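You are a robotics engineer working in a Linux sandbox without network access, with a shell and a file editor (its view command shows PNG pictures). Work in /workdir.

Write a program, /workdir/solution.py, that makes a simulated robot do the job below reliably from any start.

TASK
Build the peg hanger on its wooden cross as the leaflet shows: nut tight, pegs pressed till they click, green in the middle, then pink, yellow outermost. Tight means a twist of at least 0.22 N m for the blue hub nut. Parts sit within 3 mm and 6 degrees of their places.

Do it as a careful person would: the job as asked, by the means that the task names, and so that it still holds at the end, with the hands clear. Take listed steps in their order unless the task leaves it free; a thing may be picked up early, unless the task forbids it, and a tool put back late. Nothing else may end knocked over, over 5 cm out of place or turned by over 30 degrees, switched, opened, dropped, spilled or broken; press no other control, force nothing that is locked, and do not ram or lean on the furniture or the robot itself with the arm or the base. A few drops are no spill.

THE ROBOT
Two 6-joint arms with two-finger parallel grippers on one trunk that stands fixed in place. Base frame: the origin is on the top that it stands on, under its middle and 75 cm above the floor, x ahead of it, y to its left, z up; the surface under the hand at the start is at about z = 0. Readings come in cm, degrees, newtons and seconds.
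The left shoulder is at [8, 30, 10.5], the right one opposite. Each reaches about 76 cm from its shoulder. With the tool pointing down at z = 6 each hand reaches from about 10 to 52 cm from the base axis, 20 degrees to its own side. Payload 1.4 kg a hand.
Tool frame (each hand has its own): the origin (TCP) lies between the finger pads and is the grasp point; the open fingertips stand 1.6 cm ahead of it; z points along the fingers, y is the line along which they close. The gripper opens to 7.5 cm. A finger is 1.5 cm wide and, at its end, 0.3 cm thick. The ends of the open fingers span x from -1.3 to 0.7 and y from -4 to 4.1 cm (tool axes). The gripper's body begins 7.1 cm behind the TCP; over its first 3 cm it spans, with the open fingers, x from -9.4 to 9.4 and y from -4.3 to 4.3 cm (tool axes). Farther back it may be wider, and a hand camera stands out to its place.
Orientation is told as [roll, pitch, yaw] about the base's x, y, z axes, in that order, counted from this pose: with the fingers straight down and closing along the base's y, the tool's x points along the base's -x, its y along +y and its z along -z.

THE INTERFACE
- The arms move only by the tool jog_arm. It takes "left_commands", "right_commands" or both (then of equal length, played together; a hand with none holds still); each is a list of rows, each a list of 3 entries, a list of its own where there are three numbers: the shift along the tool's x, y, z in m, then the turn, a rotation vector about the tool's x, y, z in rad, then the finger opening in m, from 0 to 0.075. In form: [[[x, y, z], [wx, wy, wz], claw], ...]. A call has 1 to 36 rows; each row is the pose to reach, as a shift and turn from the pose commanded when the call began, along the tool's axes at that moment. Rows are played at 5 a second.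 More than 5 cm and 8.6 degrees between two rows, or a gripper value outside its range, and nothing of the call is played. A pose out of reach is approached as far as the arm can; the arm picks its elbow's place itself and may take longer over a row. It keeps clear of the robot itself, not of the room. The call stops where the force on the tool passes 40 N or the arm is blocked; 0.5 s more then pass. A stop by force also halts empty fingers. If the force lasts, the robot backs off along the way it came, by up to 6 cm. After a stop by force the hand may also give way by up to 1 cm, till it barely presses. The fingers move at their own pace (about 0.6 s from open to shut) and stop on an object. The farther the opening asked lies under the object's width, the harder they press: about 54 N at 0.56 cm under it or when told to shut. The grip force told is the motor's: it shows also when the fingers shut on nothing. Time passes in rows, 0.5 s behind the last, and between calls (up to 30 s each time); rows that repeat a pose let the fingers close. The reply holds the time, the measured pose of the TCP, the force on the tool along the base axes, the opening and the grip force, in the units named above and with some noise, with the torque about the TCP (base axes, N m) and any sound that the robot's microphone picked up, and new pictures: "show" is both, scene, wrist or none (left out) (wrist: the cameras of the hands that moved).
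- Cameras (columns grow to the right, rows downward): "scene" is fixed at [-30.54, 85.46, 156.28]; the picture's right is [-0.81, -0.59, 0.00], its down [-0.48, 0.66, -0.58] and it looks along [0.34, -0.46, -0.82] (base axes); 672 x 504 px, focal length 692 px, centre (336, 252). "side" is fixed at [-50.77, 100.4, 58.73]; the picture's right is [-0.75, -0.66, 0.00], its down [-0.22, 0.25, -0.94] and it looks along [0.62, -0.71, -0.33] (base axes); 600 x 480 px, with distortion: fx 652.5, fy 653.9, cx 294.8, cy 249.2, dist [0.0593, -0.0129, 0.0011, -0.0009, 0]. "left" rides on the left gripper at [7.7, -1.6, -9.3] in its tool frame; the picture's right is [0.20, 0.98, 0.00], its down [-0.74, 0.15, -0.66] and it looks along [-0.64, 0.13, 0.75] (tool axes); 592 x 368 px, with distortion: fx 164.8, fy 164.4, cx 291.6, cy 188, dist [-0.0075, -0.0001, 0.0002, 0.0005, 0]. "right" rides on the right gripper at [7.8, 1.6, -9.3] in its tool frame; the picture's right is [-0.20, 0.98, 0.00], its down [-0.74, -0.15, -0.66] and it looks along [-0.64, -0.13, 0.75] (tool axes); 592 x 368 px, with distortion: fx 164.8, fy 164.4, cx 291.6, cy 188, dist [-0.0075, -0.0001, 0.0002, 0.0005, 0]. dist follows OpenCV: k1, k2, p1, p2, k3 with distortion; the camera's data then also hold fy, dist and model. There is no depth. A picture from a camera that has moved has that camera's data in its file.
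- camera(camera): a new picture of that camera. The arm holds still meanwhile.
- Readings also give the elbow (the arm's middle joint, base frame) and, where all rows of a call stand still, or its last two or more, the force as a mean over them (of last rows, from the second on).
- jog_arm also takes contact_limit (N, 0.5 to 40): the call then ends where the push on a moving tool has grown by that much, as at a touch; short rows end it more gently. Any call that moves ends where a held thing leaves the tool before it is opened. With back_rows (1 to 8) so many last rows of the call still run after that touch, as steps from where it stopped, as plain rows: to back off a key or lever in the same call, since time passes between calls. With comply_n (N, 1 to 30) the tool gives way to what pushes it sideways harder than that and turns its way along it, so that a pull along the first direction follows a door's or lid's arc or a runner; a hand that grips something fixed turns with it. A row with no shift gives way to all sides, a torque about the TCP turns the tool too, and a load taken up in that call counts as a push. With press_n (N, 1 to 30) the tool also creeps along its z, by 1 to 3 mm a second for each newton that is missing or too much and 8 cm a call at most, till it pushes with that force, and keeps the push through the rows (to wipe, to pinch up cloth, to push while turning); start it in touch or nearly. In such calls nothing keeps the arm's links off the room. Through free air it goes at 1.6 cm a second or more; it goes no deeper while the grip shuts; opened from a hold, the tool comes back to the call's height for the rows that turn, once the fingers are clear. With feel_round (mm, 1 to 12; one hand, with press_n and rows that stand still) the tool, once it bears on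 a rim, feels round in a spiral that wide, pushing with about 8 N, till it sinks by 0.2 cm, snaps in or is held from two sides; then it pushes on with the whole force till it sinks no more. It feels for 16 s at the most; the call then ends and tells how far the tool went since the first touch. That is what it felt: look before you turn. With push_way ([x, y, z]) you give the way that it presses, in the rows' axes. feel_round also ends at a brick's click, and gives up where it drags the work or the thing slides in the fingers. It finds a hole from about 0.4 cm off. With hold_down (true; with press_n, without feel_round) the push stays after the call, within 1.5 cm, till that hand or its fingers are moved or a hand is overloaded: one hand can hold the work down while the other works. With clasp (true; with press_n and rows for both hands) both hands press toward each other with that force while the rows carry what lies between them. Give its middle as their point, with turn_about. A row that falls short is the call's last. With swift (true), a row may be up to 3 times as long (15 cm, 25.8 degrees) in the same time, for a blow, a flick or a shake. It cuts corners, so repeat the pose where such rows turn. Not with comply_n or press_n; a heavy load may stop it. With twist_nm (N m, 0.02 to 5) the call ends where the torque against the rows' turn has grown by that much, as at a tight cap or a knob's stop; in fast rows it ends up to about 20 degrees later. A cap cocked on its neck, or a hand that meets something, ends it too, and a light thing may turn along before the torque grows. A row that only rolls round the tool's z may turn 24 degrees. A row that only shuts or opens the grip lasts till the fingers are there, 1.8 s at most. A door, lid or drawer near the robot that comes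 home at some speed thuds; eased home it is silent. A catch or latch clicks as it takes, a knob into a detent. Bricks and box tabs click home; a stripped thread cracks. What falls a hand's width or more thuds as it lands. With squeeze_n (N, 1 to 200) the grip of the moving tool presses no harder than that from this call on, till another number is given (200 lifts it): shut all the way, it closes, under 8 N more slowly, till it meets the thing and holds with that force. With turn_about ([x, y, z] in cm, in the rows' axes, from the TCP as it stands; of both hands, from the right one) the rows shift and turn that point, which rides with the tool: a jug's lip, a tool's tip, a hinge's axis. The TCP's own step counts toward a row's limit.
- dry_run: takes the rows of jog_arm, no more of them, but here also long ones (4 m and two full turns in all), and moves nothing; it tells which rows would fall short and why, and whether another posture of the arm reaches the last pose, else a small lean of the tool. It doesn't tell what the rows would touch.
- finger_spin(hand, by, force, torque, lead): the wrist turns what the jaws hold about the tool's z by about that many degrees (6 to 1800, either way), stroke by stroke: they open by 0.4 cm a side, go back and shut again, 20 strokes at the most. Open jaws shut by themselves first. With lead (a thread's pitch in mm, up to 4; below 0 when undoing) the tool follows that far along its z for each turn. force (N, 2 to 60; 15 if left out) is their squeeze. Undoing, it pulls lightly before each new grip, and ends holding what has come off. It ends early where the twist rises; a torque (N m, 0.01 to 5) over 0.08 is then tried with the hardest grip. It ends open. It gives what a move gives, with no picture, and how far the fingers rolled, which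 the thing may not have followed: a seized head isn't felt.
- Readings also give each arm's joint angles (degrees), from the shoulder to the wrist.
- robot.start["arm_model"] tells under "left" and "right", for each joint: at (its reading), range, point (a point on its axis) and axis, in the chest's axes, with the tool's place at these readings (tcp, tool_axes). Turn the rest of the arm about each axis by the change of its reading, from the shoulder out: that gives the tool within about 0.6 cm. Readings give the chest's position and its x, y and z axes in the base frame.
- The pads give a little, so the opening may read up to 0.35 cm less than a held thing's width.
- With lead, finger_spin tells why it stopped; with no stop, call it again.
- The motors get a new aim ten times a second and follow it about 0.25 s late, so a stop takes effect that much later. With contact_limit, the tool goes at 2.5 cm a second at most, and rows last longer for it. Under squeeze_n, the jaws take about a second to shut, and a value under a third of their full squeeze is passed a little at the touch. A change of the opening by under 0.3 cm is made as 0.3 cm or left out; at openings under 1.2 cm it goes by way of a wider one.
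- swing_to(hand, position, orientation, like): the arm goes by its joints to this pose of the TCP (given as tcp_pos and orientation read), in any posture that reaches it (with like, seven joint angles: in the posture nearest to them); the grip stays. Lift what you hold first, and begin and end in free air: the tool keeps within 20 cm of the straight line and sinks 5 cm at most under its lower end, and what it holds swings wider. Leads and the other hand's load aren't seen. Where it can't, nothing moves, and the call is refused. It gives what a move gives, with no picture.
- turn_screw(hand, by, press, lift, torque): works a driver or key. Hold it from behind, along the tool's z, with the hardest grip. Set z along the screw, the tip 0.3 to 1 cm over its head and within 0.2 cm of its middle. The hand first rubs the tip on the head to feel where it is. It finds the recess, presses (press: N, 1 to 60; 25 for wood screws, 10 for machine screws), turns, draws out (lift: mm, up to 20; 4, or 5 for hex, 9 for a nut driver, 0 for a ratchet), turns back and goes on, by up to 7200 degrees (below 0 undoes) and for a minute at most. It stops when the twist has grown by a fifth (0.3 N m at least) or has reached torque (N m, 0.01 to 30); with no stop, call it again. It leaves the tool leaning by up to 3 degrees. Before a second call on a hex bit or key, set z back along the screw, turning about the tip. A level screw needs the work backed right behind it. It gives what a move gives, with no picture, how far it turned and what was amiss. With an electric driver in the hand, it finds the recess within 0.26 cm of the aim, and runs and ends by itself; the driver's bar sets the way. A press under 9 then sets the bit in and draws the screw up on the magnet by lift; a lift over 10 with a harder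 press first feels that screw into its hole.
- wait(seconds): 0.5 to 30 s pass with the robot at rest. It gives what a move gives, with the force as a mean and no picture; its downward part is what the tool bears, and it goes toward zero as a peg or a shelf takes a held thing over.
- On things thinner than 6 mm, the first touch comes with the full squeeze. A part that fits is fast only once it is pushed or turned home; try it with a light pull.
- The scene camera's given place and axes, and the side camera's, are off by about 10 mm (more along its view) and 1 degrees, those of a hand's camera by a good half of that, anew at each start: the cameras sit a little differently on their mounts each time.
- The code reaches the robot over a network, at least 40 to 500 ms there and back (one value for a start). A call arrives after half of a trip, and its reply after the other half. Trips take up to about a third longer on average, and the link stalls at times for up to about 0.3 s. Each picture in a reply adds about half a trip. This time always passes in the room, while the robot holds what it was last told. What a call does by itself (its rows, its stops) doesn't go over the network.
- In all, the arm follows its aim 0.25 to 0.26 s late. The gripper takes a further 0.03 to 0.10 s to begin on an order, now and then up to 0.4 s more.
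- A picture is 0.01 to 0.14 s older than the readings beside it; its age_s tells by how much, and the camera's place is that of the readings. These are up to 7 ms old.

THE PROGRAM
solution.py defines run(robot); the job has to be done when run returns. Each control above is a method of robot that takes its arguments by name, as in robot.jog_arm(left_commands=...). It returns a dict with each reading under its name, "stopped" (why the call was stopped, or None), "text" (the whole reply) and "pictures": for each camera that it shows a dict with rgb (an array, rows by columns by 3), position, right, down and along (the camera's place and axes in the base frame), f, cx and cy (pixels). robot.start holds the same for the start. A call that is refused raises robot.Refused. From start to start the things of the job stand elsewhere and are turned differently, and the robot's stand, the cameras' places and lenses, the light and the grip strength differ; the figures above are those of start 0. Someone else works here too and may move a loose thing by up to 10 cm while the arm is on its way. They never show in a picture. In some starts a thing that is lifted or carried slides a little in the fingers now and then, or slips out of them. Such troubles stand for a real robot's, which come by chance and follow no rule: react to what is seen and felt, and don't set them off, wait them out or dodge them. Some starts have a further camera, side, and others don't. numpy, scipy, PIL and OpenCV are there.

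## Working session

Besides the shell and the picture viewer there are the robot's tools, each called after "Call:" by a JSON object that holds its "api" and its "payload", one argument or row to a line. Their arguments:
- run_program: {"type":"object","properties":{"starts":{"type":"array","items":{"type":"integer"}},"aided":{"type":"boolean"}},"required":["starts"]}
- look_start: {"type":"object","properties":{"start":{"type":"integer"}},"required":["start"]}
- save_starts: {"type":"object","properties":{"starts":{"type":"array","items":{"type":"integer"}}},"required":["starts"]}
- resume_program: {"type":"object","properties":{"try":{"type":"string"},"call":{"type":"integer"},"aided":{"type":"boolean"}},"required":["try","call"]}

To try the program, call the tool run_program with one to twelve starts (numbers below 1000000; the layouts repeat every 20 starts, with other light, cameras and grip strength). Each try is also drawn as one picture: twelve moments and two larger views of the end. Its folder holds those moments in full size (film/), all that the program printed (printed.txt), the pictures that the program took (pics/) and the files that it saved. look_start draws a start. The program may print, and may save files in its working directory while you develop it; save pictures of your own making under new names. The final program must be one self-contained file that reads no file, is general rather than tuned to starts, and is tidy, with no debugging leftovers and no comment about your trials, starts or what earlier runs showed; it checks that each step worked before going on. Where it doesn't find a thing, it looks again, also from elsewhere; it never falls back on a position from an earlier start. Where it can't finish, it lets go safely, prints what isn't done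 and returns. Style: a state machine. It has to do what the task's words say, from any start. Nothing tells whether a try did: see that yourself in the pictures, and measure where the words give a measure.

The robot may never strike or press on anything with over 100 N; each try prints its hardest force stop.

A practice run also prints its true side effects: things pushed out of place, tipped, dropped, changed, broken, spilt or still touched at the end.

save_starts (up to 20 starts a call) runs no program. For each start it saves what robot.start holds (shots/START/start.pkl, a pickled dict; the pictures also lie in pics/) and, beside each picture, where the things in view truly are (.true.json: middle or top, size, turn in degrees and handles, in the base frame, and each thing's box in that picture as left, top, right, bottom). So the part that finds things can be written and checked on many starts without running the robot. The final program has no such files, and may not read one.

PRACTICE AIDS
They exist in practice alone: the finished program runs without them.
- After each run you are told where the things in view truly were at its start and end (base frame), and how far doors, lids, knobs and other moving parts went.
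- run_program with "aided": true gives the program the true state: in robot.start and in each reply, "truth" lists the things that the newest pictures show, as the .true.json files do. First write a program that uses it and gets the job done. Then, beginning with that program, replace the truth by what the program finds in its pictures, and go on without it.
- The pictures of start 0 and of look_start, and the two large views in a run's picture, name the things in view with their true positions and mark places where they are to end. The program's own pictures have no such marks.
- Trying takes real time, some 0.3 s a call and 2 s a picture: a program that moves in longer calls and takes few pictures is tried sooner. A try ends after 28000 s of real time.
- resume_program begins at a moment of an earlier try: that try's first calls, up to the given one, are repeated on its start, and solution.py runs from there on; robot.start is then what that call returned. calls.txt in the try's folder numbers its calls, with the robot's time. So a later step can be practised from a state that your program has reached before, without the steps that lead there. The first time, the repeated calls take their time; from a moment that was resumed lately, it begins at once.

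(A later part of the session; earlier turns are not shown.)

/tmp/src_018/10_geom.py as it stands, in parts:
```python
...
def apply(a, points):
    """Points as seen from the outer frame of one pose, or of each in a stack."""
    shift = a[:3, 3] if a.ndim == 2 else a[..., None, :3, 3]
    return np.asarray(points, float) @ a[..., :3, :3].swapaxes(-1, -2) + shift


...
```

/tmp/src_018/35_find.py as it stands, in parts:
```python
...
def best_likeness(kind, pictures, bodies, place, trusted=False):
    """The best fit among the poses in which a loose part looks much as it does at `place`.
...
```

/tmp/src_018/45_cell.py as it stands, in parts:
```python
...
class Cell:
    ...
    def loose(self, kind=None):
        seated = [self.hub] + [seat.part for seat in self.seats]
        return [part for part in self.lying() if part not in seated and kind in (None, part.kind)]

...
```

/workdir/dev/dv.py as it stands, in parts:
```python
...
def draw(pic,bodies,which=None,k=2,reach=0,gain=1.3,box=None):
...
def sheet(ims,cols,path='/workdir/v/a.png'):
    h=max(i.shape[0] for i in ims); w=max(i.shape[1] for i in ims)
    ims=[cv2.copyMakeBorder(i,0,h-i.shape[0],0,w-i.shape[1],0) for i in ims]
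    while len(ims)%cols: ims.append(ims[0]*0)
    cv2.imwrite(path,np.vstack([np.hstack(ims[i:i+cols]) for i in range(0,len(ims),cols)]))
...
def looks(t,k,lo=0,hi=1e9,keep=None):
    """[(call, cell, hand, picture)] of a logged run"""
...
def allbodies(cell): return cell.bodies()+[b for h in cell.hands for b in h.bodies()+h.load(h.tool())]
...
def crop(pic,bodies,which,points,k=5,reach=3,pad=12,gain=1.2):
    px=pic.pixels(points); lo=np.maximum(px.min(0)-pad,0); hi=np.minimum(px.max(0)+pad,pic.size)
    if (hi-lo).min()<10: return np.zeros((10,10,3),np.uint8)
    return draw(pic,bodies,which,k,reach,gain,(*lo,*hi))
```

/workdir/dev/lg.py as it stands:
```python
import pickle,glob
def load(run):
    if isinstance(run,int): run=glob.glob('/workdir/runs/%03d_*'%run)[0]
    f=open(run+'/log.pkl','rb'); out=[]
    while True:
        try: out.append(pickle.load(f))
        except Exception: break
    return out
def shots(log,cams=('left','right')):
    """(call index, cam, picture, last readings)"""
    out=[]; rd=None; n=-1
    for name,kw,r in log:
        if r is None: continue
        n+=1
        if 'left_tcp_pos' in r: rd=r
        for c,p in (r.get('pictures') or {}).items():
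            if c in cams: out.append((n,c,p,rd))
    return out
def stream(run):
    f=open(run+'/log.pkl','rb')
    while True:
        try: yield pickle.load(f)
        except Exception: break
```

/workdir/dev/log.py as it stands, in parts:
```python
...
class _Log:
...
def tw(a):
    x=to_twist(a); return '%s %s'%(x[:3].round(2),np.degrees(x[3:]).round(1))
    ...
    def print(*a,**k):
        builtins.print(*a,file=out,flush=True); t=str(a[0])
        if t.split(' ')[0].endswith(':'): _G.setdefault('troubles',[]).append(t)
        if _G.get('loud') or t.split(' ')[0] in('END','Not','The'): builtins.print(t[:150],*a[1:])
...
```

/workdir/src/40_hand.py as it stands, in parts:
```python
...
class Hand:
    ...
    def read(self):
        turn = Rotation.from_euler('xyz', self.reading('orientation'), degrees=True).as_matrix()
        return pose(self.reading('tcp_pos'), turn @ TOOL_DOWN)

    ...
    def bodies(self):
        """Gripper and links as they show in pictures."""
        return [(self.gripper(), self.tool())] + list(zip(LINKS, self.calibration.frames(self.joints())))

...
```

Call:
{"api": "resume_program", "payload": {
  "try": "018_start91",
  "call": 262,
  "aided": true
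}}

```text
start 91: the program crashed; ended at 1060 s after 289 calls; force stops 0; side effects: none; picture: runs/022_start91/film.png
truly, at the start (base frame, cm): white hanger arm middle [31.3, 26.8, 2.2], turned -123.0 degrees; white hanger arm middle [35.3, 42.0, 1.4], turned -26.0 degrees; white hanger arm middle [44.0, 28.7, 2.4], turned -167.0 degrees; white hanger arm middle [44.5, 34.7, 2.3], turned -161.0 degrees; blue hub nut middle [22.2, 27.5, 2.3], turned 29.0 degrees; green hanger peg middle [41.5, -21.0, 4.5], turned -90.0 degrees; pink hanger peg middle [27.5, -15.0, 4.5], turned -90.0 degrees; pink hanger peg middle [27.5, -27.0, 4.5], turned -90.0 degrees; pink hanger peg middle [34.5, -21.0, 4.5], turned -90.0 degrees; pink hanger peg middle [41.5, -27.0, 4.5], turned -90.0 degrees; yellow hanger peg middle [27.5, -21.0, 4.5], turned -90.0 degrees; yellow hanger peg middle [34.5, -15.0, 4.5], turned -90.0 degrees; yellow hanger peg middle [34.5, -27.0, 4.5], turned -90.0 degrees; yellow hanger peg middle [41.5, -15.0, 4.5], turned -90.0 degrees; blue hanger hub middle [35.0, 4.0, 5.9], turned -90.0 degrees; pale blue wash basin middle [58.0, -48.7, 5.0], turned -90.0 degrees
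truly, at the end (base frame, cm): white hanger arm middle [35.0, -3.3, 9.3], turned -90.0 degrees; white hanger arm middle [42.3, 4.0, 9.3], turned 0.0 degrees; white hanger arm middle [35.1, 11.1, 9.3], turned 89.0 degrees; white hanger arm middle [27.9, 4.0, 9.3], turned 180.0 degrees; blue hub nut middle [35.1, 3.9, 10.8], turned -167.0 degrees; green hanger peg middle [35.1, 3.9, 14.6], turned -90.0 degrees; pink hanger peg middle [41.9, 3.9, 12.5], turned -1.0 degrees; pink hanger peg middle [28.3, 4.0, 12.5], turned -179.0 degrees; pink hanger peg middle [35.1, 10.7, 12.5], turned -91.0 degrees; pink hanger peg middle [35.0, -2.9, 12.5], turned 91.0 degrees; yellow hanger peg middle [35.1, 15.7, 12.5], turned -91.0 degrees; yellow hanger peg middle [34.5, -15.0, 4.5], turned -90.0 degrees; yellow hanger peg middle [35.0, -7.9, 12.5], turned 90.0 degrees; yellow hanger peg middle [46.9, 4.0, 12.5], turned 0.0 degrees; blue hanger hub middle [35.1, 3.9, 5.9], turned -90.0 degrees; peg hanger board middle [35.0, 4.0, 4.1], turned -90.0 degrees
truly, parts that move: clothes peg jaw turns from 0 (shut) to 18 (open) degrees: -0 at the start, -0 to -0 on the way, -0 at the end
Traceback (most recent call last):
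  File "solution.py", line 2325, in run
    if 'experiment' in globals(): experiment(b)
                                  ~~~~~~~~~~^^^
  File "solution.py", line 2342, in experiment
    while st not in STOP: st=getattr(b,st.name.lower())()
                             ~~~~~~~~~~~~~~~~~~~~~~~~~~^^
  File "solution.py", line 2279, in g
    r=f(*a,**k); after(r,*a,**k); return r
  File "solution.py", line 1911, in fetch
    raise Trouble(f'the {part.kind.name} is no longer where it was')
<run_path>.Trouble: the yellow peg is no longer where it was
```

View /workdir/runs/021_start95/film.png

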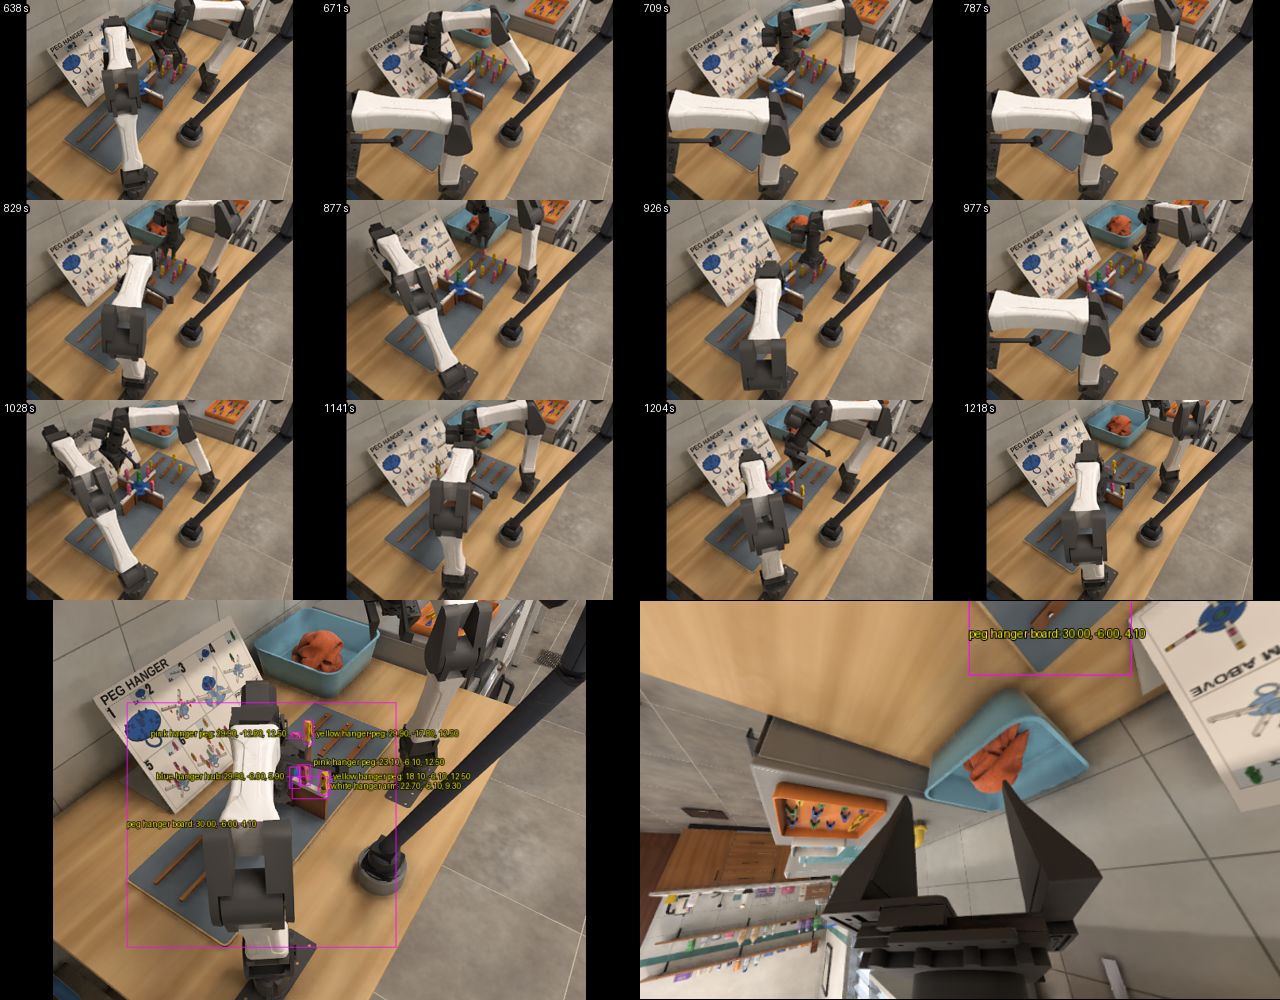

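```bash
cd /workdir; tail -25 runs/022_start91/trace.txt | cut -c1-260; ls runs/022_start91/pics | tail -4; cat dev/log.py | head -120
```

```text
    push 251 F [2.0, -0.1, 1.9]
    sight 252 [ 0.02 -0.15  0.06] [-1.   0.1 -0.3] [ 0.23 11.65 12.6 ] y88.2 t0.9 | off [ 0.03 -0.05  0.  ] y-92.0 t0 F [1.6, -0.2, 2.7]
    ! 253 snap None 
    push 253 F [0.0, -0.2, 16.1]
    push 254 F [0.9, 0.6, 2.5]
CHOOSE n=259 t=1004 cpu=64 
FETCH n=259 t=1004 cpu=65 right yellow peg cost 1.4 seat grasp [ 0.45 -0.    4.14] lean 7/8 open 3.5 end [  0.11 -11.91   9.38]
    measure 260 yellow peg sup 0.00/0 [ -0.66 -18.86   4.67] y88.9 t1.7 | off [-0.16  0.14  0.17] y-90.0 t0
    shut 264 1.22 59.8
CARRY n=266 t=1017 cpu=65 
    sight 269 [0.11 0.05 4.07] [ 1.5  0.1 -0.2] [  0.16 -12.1   16.57] y-88.7 t1.5 | off [-0.04 -0.1   0.07] y91.0 t1 F [-0.9, -0.6, -1.1]
ALIGN n=269 t=1028 cpu=66 right yellow peg cost 0.9 seat grasp [ 0.51 -0.03  3.88] lean 11/10 open 3.4 end [  0.18 -11.96   9.4 ]
    sight 272 [-0.31 -0.11  1.16] [-1.3  0.8  0.7] [  0.13 -11.72  13.66] y-87.8 t1.7 | off [ 0.03 -0.02  0.06] y92.0 t1 F [1.3, 0.6, 0.0]
    sight 273 [0.18 0.   1.42] [ 0.3 -0.4  0. ] [  0.16 -12.13  13.92] y-88.5 t0.3 | off [-0.04 -0.03  0.02] y91.0 t1 F [-1.5, -1.2, -2.2]
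    sight 274 [ 0.11 -0.06  1.48] [ 0.5 -0.2  0.1] [  0.06 -12.04  13.99] y-88.5 t0.5 | off [-0.04 -0.04 -0.01] y91.0 t1 F [0.1, -0.4, -0.4]
    sight 275 [-0.09  0.05  1.54] [0.3 0.3 0.2] [  0.19 -11.88  14.05] y-88.3 t0.6 | off [-0.01 -0.08  0.05] y91.0 t1 F [-1.6, -1.2, -0.7]
PRESS n=275 t=1037 cpu=69 
    push 277 F [0.7, 1.4, 12.4]
    push 278 F [-0.9, -1.1, 2.3]
    sight 279 [-0.05  0.04  0.11] [-0.  0.  0.] [  0.18 -11.9   12.63] y-88.5 t0.2 | off [-0.02 -0.    0.03] y91.0 t1 F [0.0, -0.6, 1.5]
    ! 280 snap None 
    push 280 F [1.9, 0.5, 16.6]
    push 281 F [3.0, 2.6, 3.1]
CHOOSE n=287 t=1052 cpu=70 
FETCH n=287 t=1052 cpu=70 right yellow peg cost 2.2 seat grasp [ 0.24 -0.    4.31] lean 19/20 open 3.5 end [-11.86  -0.02   9.43]
602_right.json
602_right.png
604_right.json
604_right.png


# ===== development only =====
import pickle as _pk, time as _time, os as _os
np.set_printoptions(precision=2,suppress=True,linewidth=170)
_K={k.name:k for k in [HUB_KIND,ARM_KIND,NUT_KIND,*PEG_KINDS.values()]}
_G={'log':None,'builder':None}
def _dump(cell):
    ix=lambda p:None if p is None or p not in cell.parts else cell.parts.index(p)
    return dict(leaflet=None if cell.leaflet is LEAFLET_ZONE else cell.leaflet.place,parts=[(p.kind.name,p.place) for p in cell.parts],seats=[(ix(s.part),s.failures) for s in cell.seats],
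      hands=[{**{k:v for k,v in vars(h).items() if k not in('cell','shot','side_views','overviews','lens')},'part':ix(h.part),'calibration':None if h.calibration is None else dict(vars(h.calibration))} for h in cell.hands])
def _restore(st,readings):
    cell=Cell.__new__(Cell); cell.readings=readings; cell.clicks=0; cell.arms_apart=ARMS_APART
    cell.parts=[Part(_K[n],p) for n,p in st['parts']]; cell.hub=cell.parts[0]; cell.leaflet=LEAFLET_ZONE if st.get('leaflet',0) is None else leaflet(st.get('leaflet',pose((17,-3.5,0))),21.3); cell.seats=seats_on(Seat(HUB_KIND,None,pose(),cell.hub)); cell.hands=[]
    for s,(i,f) in zip(cell.seats,st['seats']): s.part=None if i is None else cell.parts[i]; s.failures=f
    for d in st['hands']:
        h=Hand.__new__(Hand); h.shunned=[]; vars(h).update(d); h.cell=cell; h.shot=None; h.lens=Picture(dict(rgb=np.zeros((368,592,3)),f=164.8,cx=291.6,cy=188,right=EX,down=EY,along=EZ,position=EZ)); cell.hands.append(h)
        h.part=None if d['part'] is None else cell.parts[d['part']]
        if d['calibration'] is not None:
            h.calibration=Calibration.__new__(Calibration); vars(h.calibration).update(d['calibration'])
    return cell
class _Log:
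    def __init__(s,robot):
        s._r=robot; s.start=robot.start; s.Refused=robot.Refused; s.n=0; s.fresh=robot.start.get('truth') or []; s.t=0
        s._f=open('log.pkl','wb'); _pk.dump(('start',{},robot.start),s._f)
        s.hub=None; s.find()
    def find(s):
        for x in s.fresh:
            if s.hub is None and x['name'] in('blue hanger hub','peg hanger board'): s.hub=np.array([*x['centre'][:2],0])
    def note(s,kind,data):
        _pk.dump((kind,data,None),s._f); s._f.flush()
    def __getattr__(s,name):
        f=getattr(s._r,name)
        def call(**kw):
            r=f(**kw); s.n+=1; s.t=r.get('time',s.t)
            if r.get('truth'): s.fresh=r['truth']; s.find()
            _pk.dump((name,kw,r),s._f); s._f.flush()
            if r.get('heard') or r.get('stopped') or 'out of reach' in r['text']: print('    !',s.n,r.get('heard'),r.get('stopped'),'OUT OF REACH' if 'out of reach' in r['text'] else '')
            return r
        return call
def _told(q,side):
    k=-1 if side=='left' else 1
    return [k*q[0],q[1],0,q[2],q[3],90-k*q[4],k*q[5]]
def tw(a):
    x=to_twist(a); return '%s %s'%(x[:3].round(2),np.degrees(x[3:]).round(1))
def truth_of(kind,place):
    L=_G['log']; c=apply(place,{'white arm':(4.75,0,1),'blue nut':(0,0,1.5),'hub':(0,0,5.9)}.get(kind.name,(0,0,3.1)))
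    est='%s y%.1f t%.1f'%(c,heading(place[:,0]),angle(place[:3,2],EZ))
    T=[x for x in L.fresh if 'size' in x and all(w in x['name'] for w in kind.name.split()) and (kind is not HUB_KIND or 'nut' not in x['name'])]
    if not T or L.hub is None: return est
    x=min(T,key=lambda x:np.linalg.norm(x['centre']-L.hub-c))
    return est+' | off %s y%s t%s'%(c-(x['centre']-L.hub),x['yaw'],x['tilt'])
def _wrap(cls,name,after,before=None):
    f=getattr(cls,name)
    def g(*a,**k):
        if before: before(*a,**k)
        r=f(*a,**k); after(r,*a,**k); return r
    setattr(cls,name,g)
def _hooks():
    def state(name):
        def before(b):
            L=_G['log']; L.note('state',(L.n,name,_dump(b.cell))); p=b.plan
            print('%s n=%d t=%.0f cpu=%.0f'%(name.upper(),L.n,L.t,_time.process_time()),'' if name not in('fetch','set_down','align') else '%s %s cost %.1f %s grasp %s lean %.0f/%.0f open %.1f end %s'%(p.hand.side,p.part.kind.name,p.cost,'seat' if p.seat else 'DETOUR',p.grasp[:3,3],angle((p.part.place@p.grasp)[:3,2],-EZ),angle((p.end@p.grasp)[:3,2],-EZ),p.opening,p.end[:3,3]),flush=True)
        def after(r,b):
            if name in('survey','finish'):
                for p in b.cell.parts:
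                    s=[s for s in b.cell.seats if s.part is p]
                    if name=='survey' and not s and b.surveyed[0]>0 and 'peg' in p.kind.name and p.place[1,3]<-17 and p.place[2,2]>.99: continue
                    print('     ',p.kind.name,truth_of(p.kind,p.place),'seat '+tw(inverse(s[0].place())@nearest_alike(p.kind,p.place,s[0].place())) if s else '')
        _wrap(Builder,name,after,before)
    for s in State: state(s.name.lower())
    def look(p,h,lost=False):
        L=_G['log']; L.note('look',(L.n,h.side,p.pose,p.balance,p.located,_dump(h.cell)))
        if not p.located or gap(h.bias,pose())[0]>0.25: print('    look',L.n,h.side,'located',p.located,tw(h.bias))
    _wrap(Hand,'look',look)
    _wrap(Cell,'find_leaflet',lambda r,c,p:print('    leaflet',c.leaflet is not LEAFLET_ZONE,tw(c.leaflet.place)))
    _wrap(Hand,'ease',lambda r,h:r and print('    ! eased',_G['log'].n,h.side))
    def measure(f,cell,part,pics,*a):
        if not f.good or _G.get('verbose') and len(pics)<3: print('    measure',_G['log'].n,part.kind.name,'sup %.2f/%d'%(f.support,f.count),truth_of(part.kind,f.place))
    _wrap(Cell,'measure',measure)
    _wrap(Builder,'sight',lambda r,b:print('    sight',_G['log'].n,tw(r),truth_of(b.plan.part.kind,b.plan.hand.held()),'F',b.plan.hand.reading('contact_force')))
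    def gauge(r,cell,h,pics):
        if not r: print('    gauge failed',_G['log'].n)
        if max(np.divide(gap(h.grip,_G['grip']),(0.25,2.5)))>1: print('    grip changed',tw(h.grip@inverse(_G['grip'])))
    _wrap(Cell,'gauge',gauge,lambda cell,h,pics:_G.update(grip=h.grip))
    _wrap(Hand,'fingers',lambda r,h,o,s=200:o==0 and print('    shut',_G['log'].n,h.reading('width'),h.reading('gripper_force')))
    def jog(r,h,tws,show=(),**k):
        import inspect
        names=[f.function for f in inspect.stack(0)[:6]]
        if 'push' in names: print('    push',_G['log'].n,'F',h.reading('contact_force'))
        if 'tighten' in names and 'turn' in names or 'twist_nm' in k: print('    turn',_G['log'].n,'yaw %.1f'%heading(h.tool()[:3,1]),'M',h.reading('torque'),'F',h.reading('contact_force'),[(x['centre'][2],x['yaw']) for x in _G['log'].fresh if 'hub' in x['name']])
    _wrap(Hand,'jog',jog)
def run(robot):
    import builtins,sys
    global print
    out=open('trace.txt','w')
    def print(*a,**k):
        builtins.print(*a,file=out,flush=True); t=str(a[0])
        if t.split(' ')[0].endswith(':'): _G.setdefault('troubles',[]).append(t)
        if _G.get('loud') or t.split(' ')[0] in('END','Not','The'): builtins.print(t[:150],*a[1:])
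    _G['log']=_Log(robot); _hooks(); globals()['MAX_SETBACKS']=8
    b=_G['builder']=Builder(_G['log'])
    if 'experiment' in globals(): experiment(b)
    else: b.run()
    import resource; print('END t=%.0f calls=%d cpu=%.0f rss=%d setbacks=%.1f'%(_G['log'].t,_G['log'].n,_time.process_time(),resource.getrusage(0).ru_maxrss/1024,b.setbacks),{t:_G['troubles'].count(t) for t in _G.get('troubles',[])})
```

```bash
cd /workdir; cat src/35_find.py; cat dev/dv.py
```

```text
# ---------------------------------------------------------------------------
# Vision: finding things without a close guess
# ---------------------------------------------------------------------------
def board_guesses(pictures, count=4):
    """Likely poses of the board in the robot's frame, from the colours around its outline."""
    marks = [((x, y, MAT_TOP), MAT) for x in np.linspace(-11.5, 11.5, 7) for y in np.linspace(-34, 34, 18)
             if abs(y) > 14 or abs(x) > 5]
    marks += [((x, y, 0), TABLE) for x in (-19, -15.5, 15.3) for y in np.linspace(-36, 36, 19)]
    marks += [((x, y, 0), TABLE) for x in np.linspace(-14, 6, 8) for y in (-42, -38, 38, 42)]
    marks += [((x, y, HUB_TOP), BLUE) for r in (1.5, 3.5) for x, y in arc(0, 0, r)]
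    marks += [(apply(q, (r, 0, z)), WOOD) for q in QUARTERS for r in (6, 8.5, 11) for z in (3, 6.5)]
    points, colours = np.array([m[0] for m in marks], float), np.array([m[1] for m in marks])
    grid = np.array(list(itertools.product(np.arange(20, 48, 1.25), np.arange(-22, 28, 1.25))))
    maps = [cv2.GaussianBlur(p.chance_map(2), None, 1.5) for p in pictures]
    scored = []
    for yaw in np.arange(-30, 31, 3):
        world = points @ rot(EZ, yaw).T + np.c_[grid, 0 * grid[:, 0]][:, None]
        score = np.zeros(len(grid))
        for picture, chance in zip(pictures, maps):
            pixels = picture.pixels(world)
            shown = picture.inside(pixels, 1)
            cell = np.where(shown[..., None], pixels / 2, 0).astype(int)
            here = chance[cell[..., 1], cell[..., 0]]
            right = np.take_along_axis(here, colours[None, :, None], 2)[..., 0]
            wrong = here[..., :WHITE].sum(2) - right
            score += (shown * (right - 1.5 * wrong)).sum(1)
        scored += [(s, x, y, yaw) for s, (x, y) in zip(score, grid)]
    guesses = []
    for _, x, y, yaw in sorted(scored, reverse=True)[:2000]:
        place = pose((x, y, 0), rot(EZ, yaw))
        if len(guesses) < count and all(max(np.divide(gap(place, g), (3, 7))) > 1 for g in guesses):
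            guesses.append(place)
    return guesses


def colour_search(picture, others, place, info, seed):
    """Pose of the board near `place` whose colours agree best with the picture.

    `info` tells how well `place` is known, about the axes of the frame that it is given in.
    """
    random, doubt = np.random.default_rng(seed), np.linalg.inv(info)
    chance = picture.chance_map(2)
    pixels, _, _, _ = picture.marks(others, 2)
    chance[tuple((pixels[:, ::-1] / 2).astype(int).T)] = 0
    worth = 2 * chance - chance[..., :WHITE].sum(2, keepdims=True)
    to_camera, best = inverse(picture.pose), np.zeros((1, 6))
    for count, scale, blur in ((6000, 1.0, 5), (2500, 0.4, 4), (2000, 0.2, 2.5), (1500, 0.1, 1.5)):
        now = from_twist(best[0]) @ place
        _, points, colour, _ = picture.marks([(BOARD, now), (HUB, now), (ROOM, now)], 7)
        chosen = np.concatenate([random.permutation(np.flatnonzero(colour == c))[:n]
                                 for c, n in ((TABLE, 100), (MAT, 150), (WOOD, 100), (BLUE, 50))])
        points = apply(inverse(from_twist(best[0])), points[chosen])
        twists = best[random.integers(len(best), size=count)] + scale * random.multivariate_normal(
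            np.zeros(6), doubt, count)
        turns = to_camera[:3, :3] @ Rotation.from_rotvec(twists[:, 3:]).as_matrix()
        pixels = picture.project(points @ turns.transpose(0, 2, 1) + apply(to_camera, twists[:, None, :3]))
        shown = picture.inside(pixels, 1)
        cell = np.where(shown[..., None], pixels / 2, 0).astype(int)
        smooth = ndimage.gaussian_filter(worth, (blur, blur, 0))
        score = (shown * smooth[cell[..., 1], cell[..., 0], colour[chosen]]).sum(1)
        best = twists[np.argsort(((twists @ info) * twists).sum(1) - score)[:25]]
    return from_twist(best[0]) @ place


class Evidence:
    """Where one picture shows a colour that the known bodies don't account for."""
    STEP = 3

    def __init__(self, picture, bodies, colour):
        self.picture = picture
        grid = np.stack(np.meshgrid(*(np.arange(0.0, n, self.STEP) for n in picture.size)), -1)
        depth, shown, _ = (a.reshape(grid.shape[:2]) for a in picture.render(bodies, grid.reshape(-1, 2)))
        self.depth = ndimage.median_filter(depth, 3)
        chance = picture.chance_map()
        self.worth = chance[..., colour] + chance[..., BLUE:DARK].sum(2) - 1
        rows, columns = (np.round(np.arange(n) / self.STEP).astype(int).clip(0, m - 1)
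                         for n, m in zip(self.worth.shape, shown.shape))
        taken = ndimage.binary_dilation(np.isin(shown, (colour, DARK, OTHER)))[rows][:, columns]
        self.worth[taken] = np.minimum(self.worth[taken], 0)
        self.ground = self.depth[rows][:, columns]

    def seeds(self):
        """Rays that show the colour, and where they end on the known bodies."""
        rows, columns = np.nonzero(ndimage.binary_opening(self.worth > 0.5, np.ones((2, 2))) & (self.ground < 75))
        rays = self.picture.rays(np.c_[columns, rows])
        ends = self.picture.pose[:3, 3] + rays * self.ground[rows, columns, None]
        return rays[rays[:, 2] < -0.2], ends[rays[:, 2] < -0.2]

    def vote(self, points, worth):
        """The worth at each of these points; nothing where it is hidden or out of the picture."""
        pixels = self.picture.pixels(points)
        shown = self.picture.inside(pixels, 2)
        pixels[~shown] = 0
        cell = np.round(pixels).astype(int)
        shown &= np.linalg.norm(points - self.picture.pose[:3, 3], axis=-1) < self.ground[cell[..., 1], cell[..., 0]] + 0.3
        return shown * sample(worth, pixels)

    def strike(self, points, radius):
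        """Forget what shows within `radius` cm of these points."""
        mask = np.zeros(self.worth.shape, np.uint8)
        for x, y, z in apply(inverse(self.picture.pose), points):
            if z > 3:
                centre = self.picture.project(np.array([x, y, z]))
                cv2.circle(mask, np.round(centre).astype(int).tolist(), int(radius * self.picture.focal[0] / z + 1.5), 1, -1)
        self.worth[mask > 0] = np.minimum(self.worth[mask > 0], 0)


def part_guess(kind, evidence, random):
    """The pose of a part of this kind that covers the most of the colour left; None without any."""
    rays, ends = (np.vstack(a) for a in zip(*(e.seeds() for e in evidence)))
    if len(rays) < 20:
        return None
    core, rests, count = kind.core - kind.middle, np.array(kind.rests), 5000
    tilts = random.normal(size=(count, 3)) * random.choice((0.03, 0.15, 1.0), (count, 1)) * (1, 1, 0)
    turns = (Rotation.from_rotvec(tilts) * Rotation.from_rotvec(random.uniform(-np.pi, np.pi, (count, 1)) * EZ)
             ).as_matrix() @ rests[random.integers(-4, len(rests), count).clip(0)]
    spokes, seeds = core @ turns.transpose(0, 2, 1), random.integers(len(rays), size=count)
    anchors = spokes[np.arange(count), random.integers(len(core), size=count)]
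    heights = anchors[:, 2] - spokes[:, :, 2].min(1) + random.uniform(0.3, 1.6, count)
    middles = ends[seeds] + rays[seeds] * (heights / rays[seeds, 2])[:, None] - anchors
    for blur, scatter in ((2.5, 0.7), (1.8, 0.4), (1.2, 0.25), (0.8, 0.12), (0.8, 0)):
        points = core @ turns.transpose(0, 2, 1) + middles[:, None]
        score = sum(e.vote(points, cv2.GaussianBlur(e.worth, None, blur)).mean(1) for e in evidence)
        score += 0.3 * (turns[:, 2] @ kind.ups.T).max(1)
        order = np.argsort(-score)
        best = order[np.linalg.norm(middles[order] - middles[order[0]], axis=1) < 4][:25]
        chosen = np.r_[best, random.choice(best, 700)]
        noise = random.normal(size=(len(chosen), 6)) * scatter * (np.arange(len(chosen)) >= len(best))[:, None]
        middles, turns = middles[chosen] + noise[:, :3], Rotation.from_rotvec(noise[:, 3:] / 4).as_matrix() @ turns[chosen]
    return pose(middles[0], turns[0]) @ pose(-kind.middle)


def fit_part(kind, pictures, bodies, place, info, frame=None, reaches=(8, 4, 2.5), start=None):
    """Fit one part, among other bodies, to pictures that are posed in the board's frame."""
    return Fit([(picture, bodies + picture.hands) for picture in pictures], [(kind.shape, pose())],
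               place, info, frame, reaches, spacing=2, start=start)


def settled(kind, place, bodies):
    """The nearest pose in which a part rests on what lies under it."""
    own = kind.shape.points[::2]
    ceiling = apply(place, own)[:, 2] + 0.5
    up = place[:3, :3] @ kind.ups[(kind.ups @ place[2, :3]).argmax()]
    place = turned(place, apply(place, kind.middle), np.cross(up, EZ) + 1e-9, angle(up, EZ))
    for _ in range(3):
        points, middle = apply(place, own), apply(place, kind.middle)
        rays = unit(points - middle - 300 * EZ)
        floor = middle[2] + 300 + rays[:, 2] * trace(bodies, middle + 300 * EZ, rays)[0]
        floor = np.where(floor < ceiling, floor, floor.clip(max=MAT_TOP)).clip(0) + 0.05
        rises = np.c_[np.ones(len(own)), np.cross(points - middle, EZ)[:, :2]]
        x = optimize.linprog((1, 0, 0), -rises, points[:, 2] - floor, bounds=[(None, None)] + [(-0.2, 0.2)] * 2).x
        place = pose(middle) @ from_twist(np.r_[0, 0, x, 0]) @ pose(-middle) @ place
    return place


def levelled(kind, place):
    """A pose rolled about the part's long axis till one of the faces that it rests on looks down."""
    rolled = (turned(place, apply(place, kind.middle), place[:3, :3] @ kind.axis, roll)
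              for roll in sorted(range(-45, 46, 3), key=abs))
    return max(rolled, key=lambda like: round(kind.restfulness(like), 6))


def best_likeness(kind, pictures, bodies, place, trusted=False):
    """The best fit among the poses in which a loose part looks much as it does at `place`.

    Poses at rest are preferred. A `trusted` place is preferred too, and its height is kept.
    """
    def fit(start, rests):
        info = spread((0.5, 0.5, 0.05), (1, 1, 6)) if rests or trusted else spread(0.5, 6)
        new = fit_part(kind, pictures, bodies, start, info, pose(apply(start, kind.middle)), (4, 2) if rests else (5, 2.5))
        same = trusted and gap(nearest_alike(kind, new.place, place), place)[1] < 25
        return new.score + 0.03 * (rests + same) + 0.05 * min(new.place[2, 2], 0) + 0.3 * kind.restfulness(new.place), new

    fits = sorted((fit(levelled(kind, place @ like), False) for like in kind.likes), key=lambda pair: -pair[0])
    fits += [fit(settled(kind, new.place, bodies), True) for _, new in fits[:4]]
    return max(fits, key=lambda pair: pair[0])[1]


def find_parts(kind, count, pictures, bodies):
    """Poses of up to `count` parts of this kind that the pictures show besides the known bodies."""
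    evidence = [Evidence(picture, bodies + picture.hands, kind.colour) for picture in pictures]
    random, found = np.random.default_rng(len(bodies)), []
    for _ in range(count + 4):
        guess = part_guess(kind, evidence, random) if len(found) < count else None
        if guess is None:
            break
        fit = best_likeness(kind, pictures, bodies + [(kind.shape, place) for place in found], guess)
        core = apply(fit.place, kind.core)[None]
        votes = sorted(e.vote(core, e.worth).mean() for e in evidence)
        real = fit.support > 0.55 and fit.hits > 30 and votes[-2] > 0.2
        if real:
            found.append(fit.place)
        for e in evidence:
            e.strike(apply(fit.place if real else guess, kind.core), 1.0 if real else 0.5)
    return found
import glob,sys,pickle,json,os
sys.path.insert(0,'/workdir/dev'); sys.path.insert(0,'/workdir')
for _f in sorted(glob.glob(os.environ.get('SRC','/workdir/src')+'/*.py')):
    exec(compile(open(_f).read(),_f,'exec'))
import lg
np.set_printoptions(precision=2,suppress=True,linewidth=170)
def draw(pic,bodies,which=None,k=2,reach=0,gain=1.3,box=None):
    im=cv2.resize((pic.rgb[...,::-1]*gain).clip(0,255).astype(np.uint8),None,fx=k,fy=k,interpolation=cv2.INTER_CUBIC)
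    for i in (range(len(bodies)) if which is None else which):
        ids,px,n,a,b=pic.outline(bodies,i,2)
        for p in px: cv2.circle(im,tuple(int(round(((v+.5)*k-.5)*8)) for v in p),5,(0,0,255),-1,cv2.LINE_AA,3)
        if reach:
            ids,px,n,w=pic.match(bodies,i,reach)
            for p in px[w>0]: cv2.circle(im,tuple(int(round(((v+.5)*k-.5)*8)) for v in p),6,(0,255,0),-1,cv2.LINE_AA,3)
    if box: im=im[int(box[1]*k):int(box[3]*k),int(box[0]*k):int(box[2]*k)]
    return np.ascontiguousarray(im[::-1,::-1]) if pic.size[1]==368 else im
def sheet(ims,cols,path='/workdir/v/a.png'):
    h=max(i.shape[0] for i in ims); w=max(i.shape[1] for i in ims)
    ims=[cv2.copyMakeBorder(i,0,h-i.shape[0],0,w-i.shape[1],0) for i in ims]
    while len(ims)%cols: ims.append(ims[0]*0)
    cv2.imwrite(path,np.vstack([np.hstack(ims[i:i+cols]) for i in range(0,len(ims),cols)]))
def tool_read(rd,side):
    return pose(rd[side+'_tcp_pos'],Rotation.from_euler('xyz',rd[side+'_orientation'],degrees=True).as_matrix()@TOOL_DOWN)
exec(open('/workdir/dev/log.py').read())
HUBS={0:(35,4),1:(30,9),2:(30,4),3:(35,9),4:(30,-1),5:(35,9),6:(30,-6),7:(35,-1),8:(35,4),9:(30,14),10:(35,4),11:(35,4),12:(35,14),13:(35,14),14:(30,4),15:(30,-6),16:(35,4),17:(35,4),18:(30,-1),19:(35,4)}
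def rundir(t,k): return glob.glob('/workdir/runs/%03d_start%d'%(t,k))[0]
def looks(t,k,lo=0,hi=1e9,keep=None):
    """[(call, cell, hand, picture)] of a logged run"""
    out=[]; raw={}; rd=None; truth=None
    for name,kw,r in lg.stream(rundir(t,k)):
        if r is not None:
            if 'left_tcp_pos' in r: rd=r
            raw.update(r.get('pictures') or {}); truth=r.get('truth') or truth
        elif name=='look' and lo<=kw[0]<=hi and (keep is None or keep(kw[0])):
            n,side,P,bal,located,st=kw; cell=_restore(st,{a:b for a,b in rd.items() if a!='pictures'}); cell.truth=truth
            h=cell.hands[side=='right']; p=Picture(raw[side],bal); p.pose=P; p.located=located; p.hands=h.bodies()+cell.other(h).bodies(); p.raw=raw[side]
            out.append((n,cell,h,p))
    return out
def states(t,k):
    """[(call, name, cell)] at the begin of each state"""
    out=[]; rd=None
    for name,kw,r in lg.stream(rundir(t,k)):
        if r is not None:
            if 'left_tcp_pos' in r: rd={a:b for a,b in r.items() if a!='pictures'}
        elif name=='state': out.append((kw[0],kw[1],_restore(kw[2],rd)))
    return out
def allbodies(cell): return cell.bodies()+[b for h in cell.hands for b in h.bodies()+h.load(h.tool())]
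def true_parts(k):
    """true start poses (tilt axis unknown) as (kind, place, tilt)"""
    seen={}
    for f in glob.glob(f'/workdir/shots/{k%20}/pics/000_*.true.json'):
        for x in json.load(open(f))['things']:
            if 'size' in x: seen[(x['name'],tuple(np.round(x['centre'])))]=x
    out=[]
    for x in seen.values():
        c=np.array(x['centre'])-(*HUBS[k%20],0); n=x['name']
        if 'arm' in n: out.append((ARM_KIND,pose(c,rot(EZ,x['yaw'])@rot(EX,90*(x['tilt']>60)))@pose((-4.75,0,-1)),x['tilt']))
        elif 'nut' in n: out.append((NUT_KIND,pose(c-(0,0,1.5)),x['tilt']))
    for (x,y),c in zip(itertools.product((-7.5,-.5,6.5),(-31,-25,-19)),(PINK,YELLOW)*3+(PINK,GREEN,YELLOW)): out.append((PEG_KINDS[c],pose((x,y,1.4),rot(EZ,-90)),0))
    return out
def crop(pic,bodies,which,points,k=5,reach=3,pad=12,gain=1.2):
    px=pic.pixels(points); lo=np.maximum(px.min(0)-pad,0); hi=np.minimum(px.max(0)+pad,pic.size)
    if (hi-lo).min()<10: return np.zeros((10,10,3),np.uint8)
    return draw(pic,bodies,which,k,reach,gain,(*lo,*hi))
```

```bash
cd /workdir; export OMP_NUM_THREADS=1; cat > dev/t74.py <<'E'
exec(open('/workdir/dev/dv.py').read())
t,k,lo,hi=map(int,sys.argv[1:5])
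L=looks(t,k,lo,hi); ims=[]
for n,cell,h,p in L:
    print(n,h.side,p.located,tw(h.bias))
    for part in cell.loose():
        fit=best_likeness(part.kind,[p],cell.bodies(part),part.place,trusted=True)
        print('  ',part.kind.name,tw(part.place),'fit',tw(fit.place),'sup %.2f hits %d count %d'%(fit.support,fit.hits,fit.count))
        B=cell.bodies(part)+p.hands+[(part.kind.shape,part.place)]
        ims.append(crop(p,B,[len(B)-1],apply(part.place,part.kind.shape.corners),k=7,pad=20))
    ims.append(draw(p,allbodies(cell),k=1.5))
sheet(ims,2)
E
python dev/t74.py 22 91 288 289
```

```text
289 right True [ 0.02 -0.   -0.  ] [ 0.1  0.  -0.1]
   yellow peg [ -0.6  -18.92   1.57] [-1.9  0.  88.9] fit [ -0.54 -18.96   1.42] [ 0.5 -0.2 90.2] sup 1.00 hits 20 count 20
```

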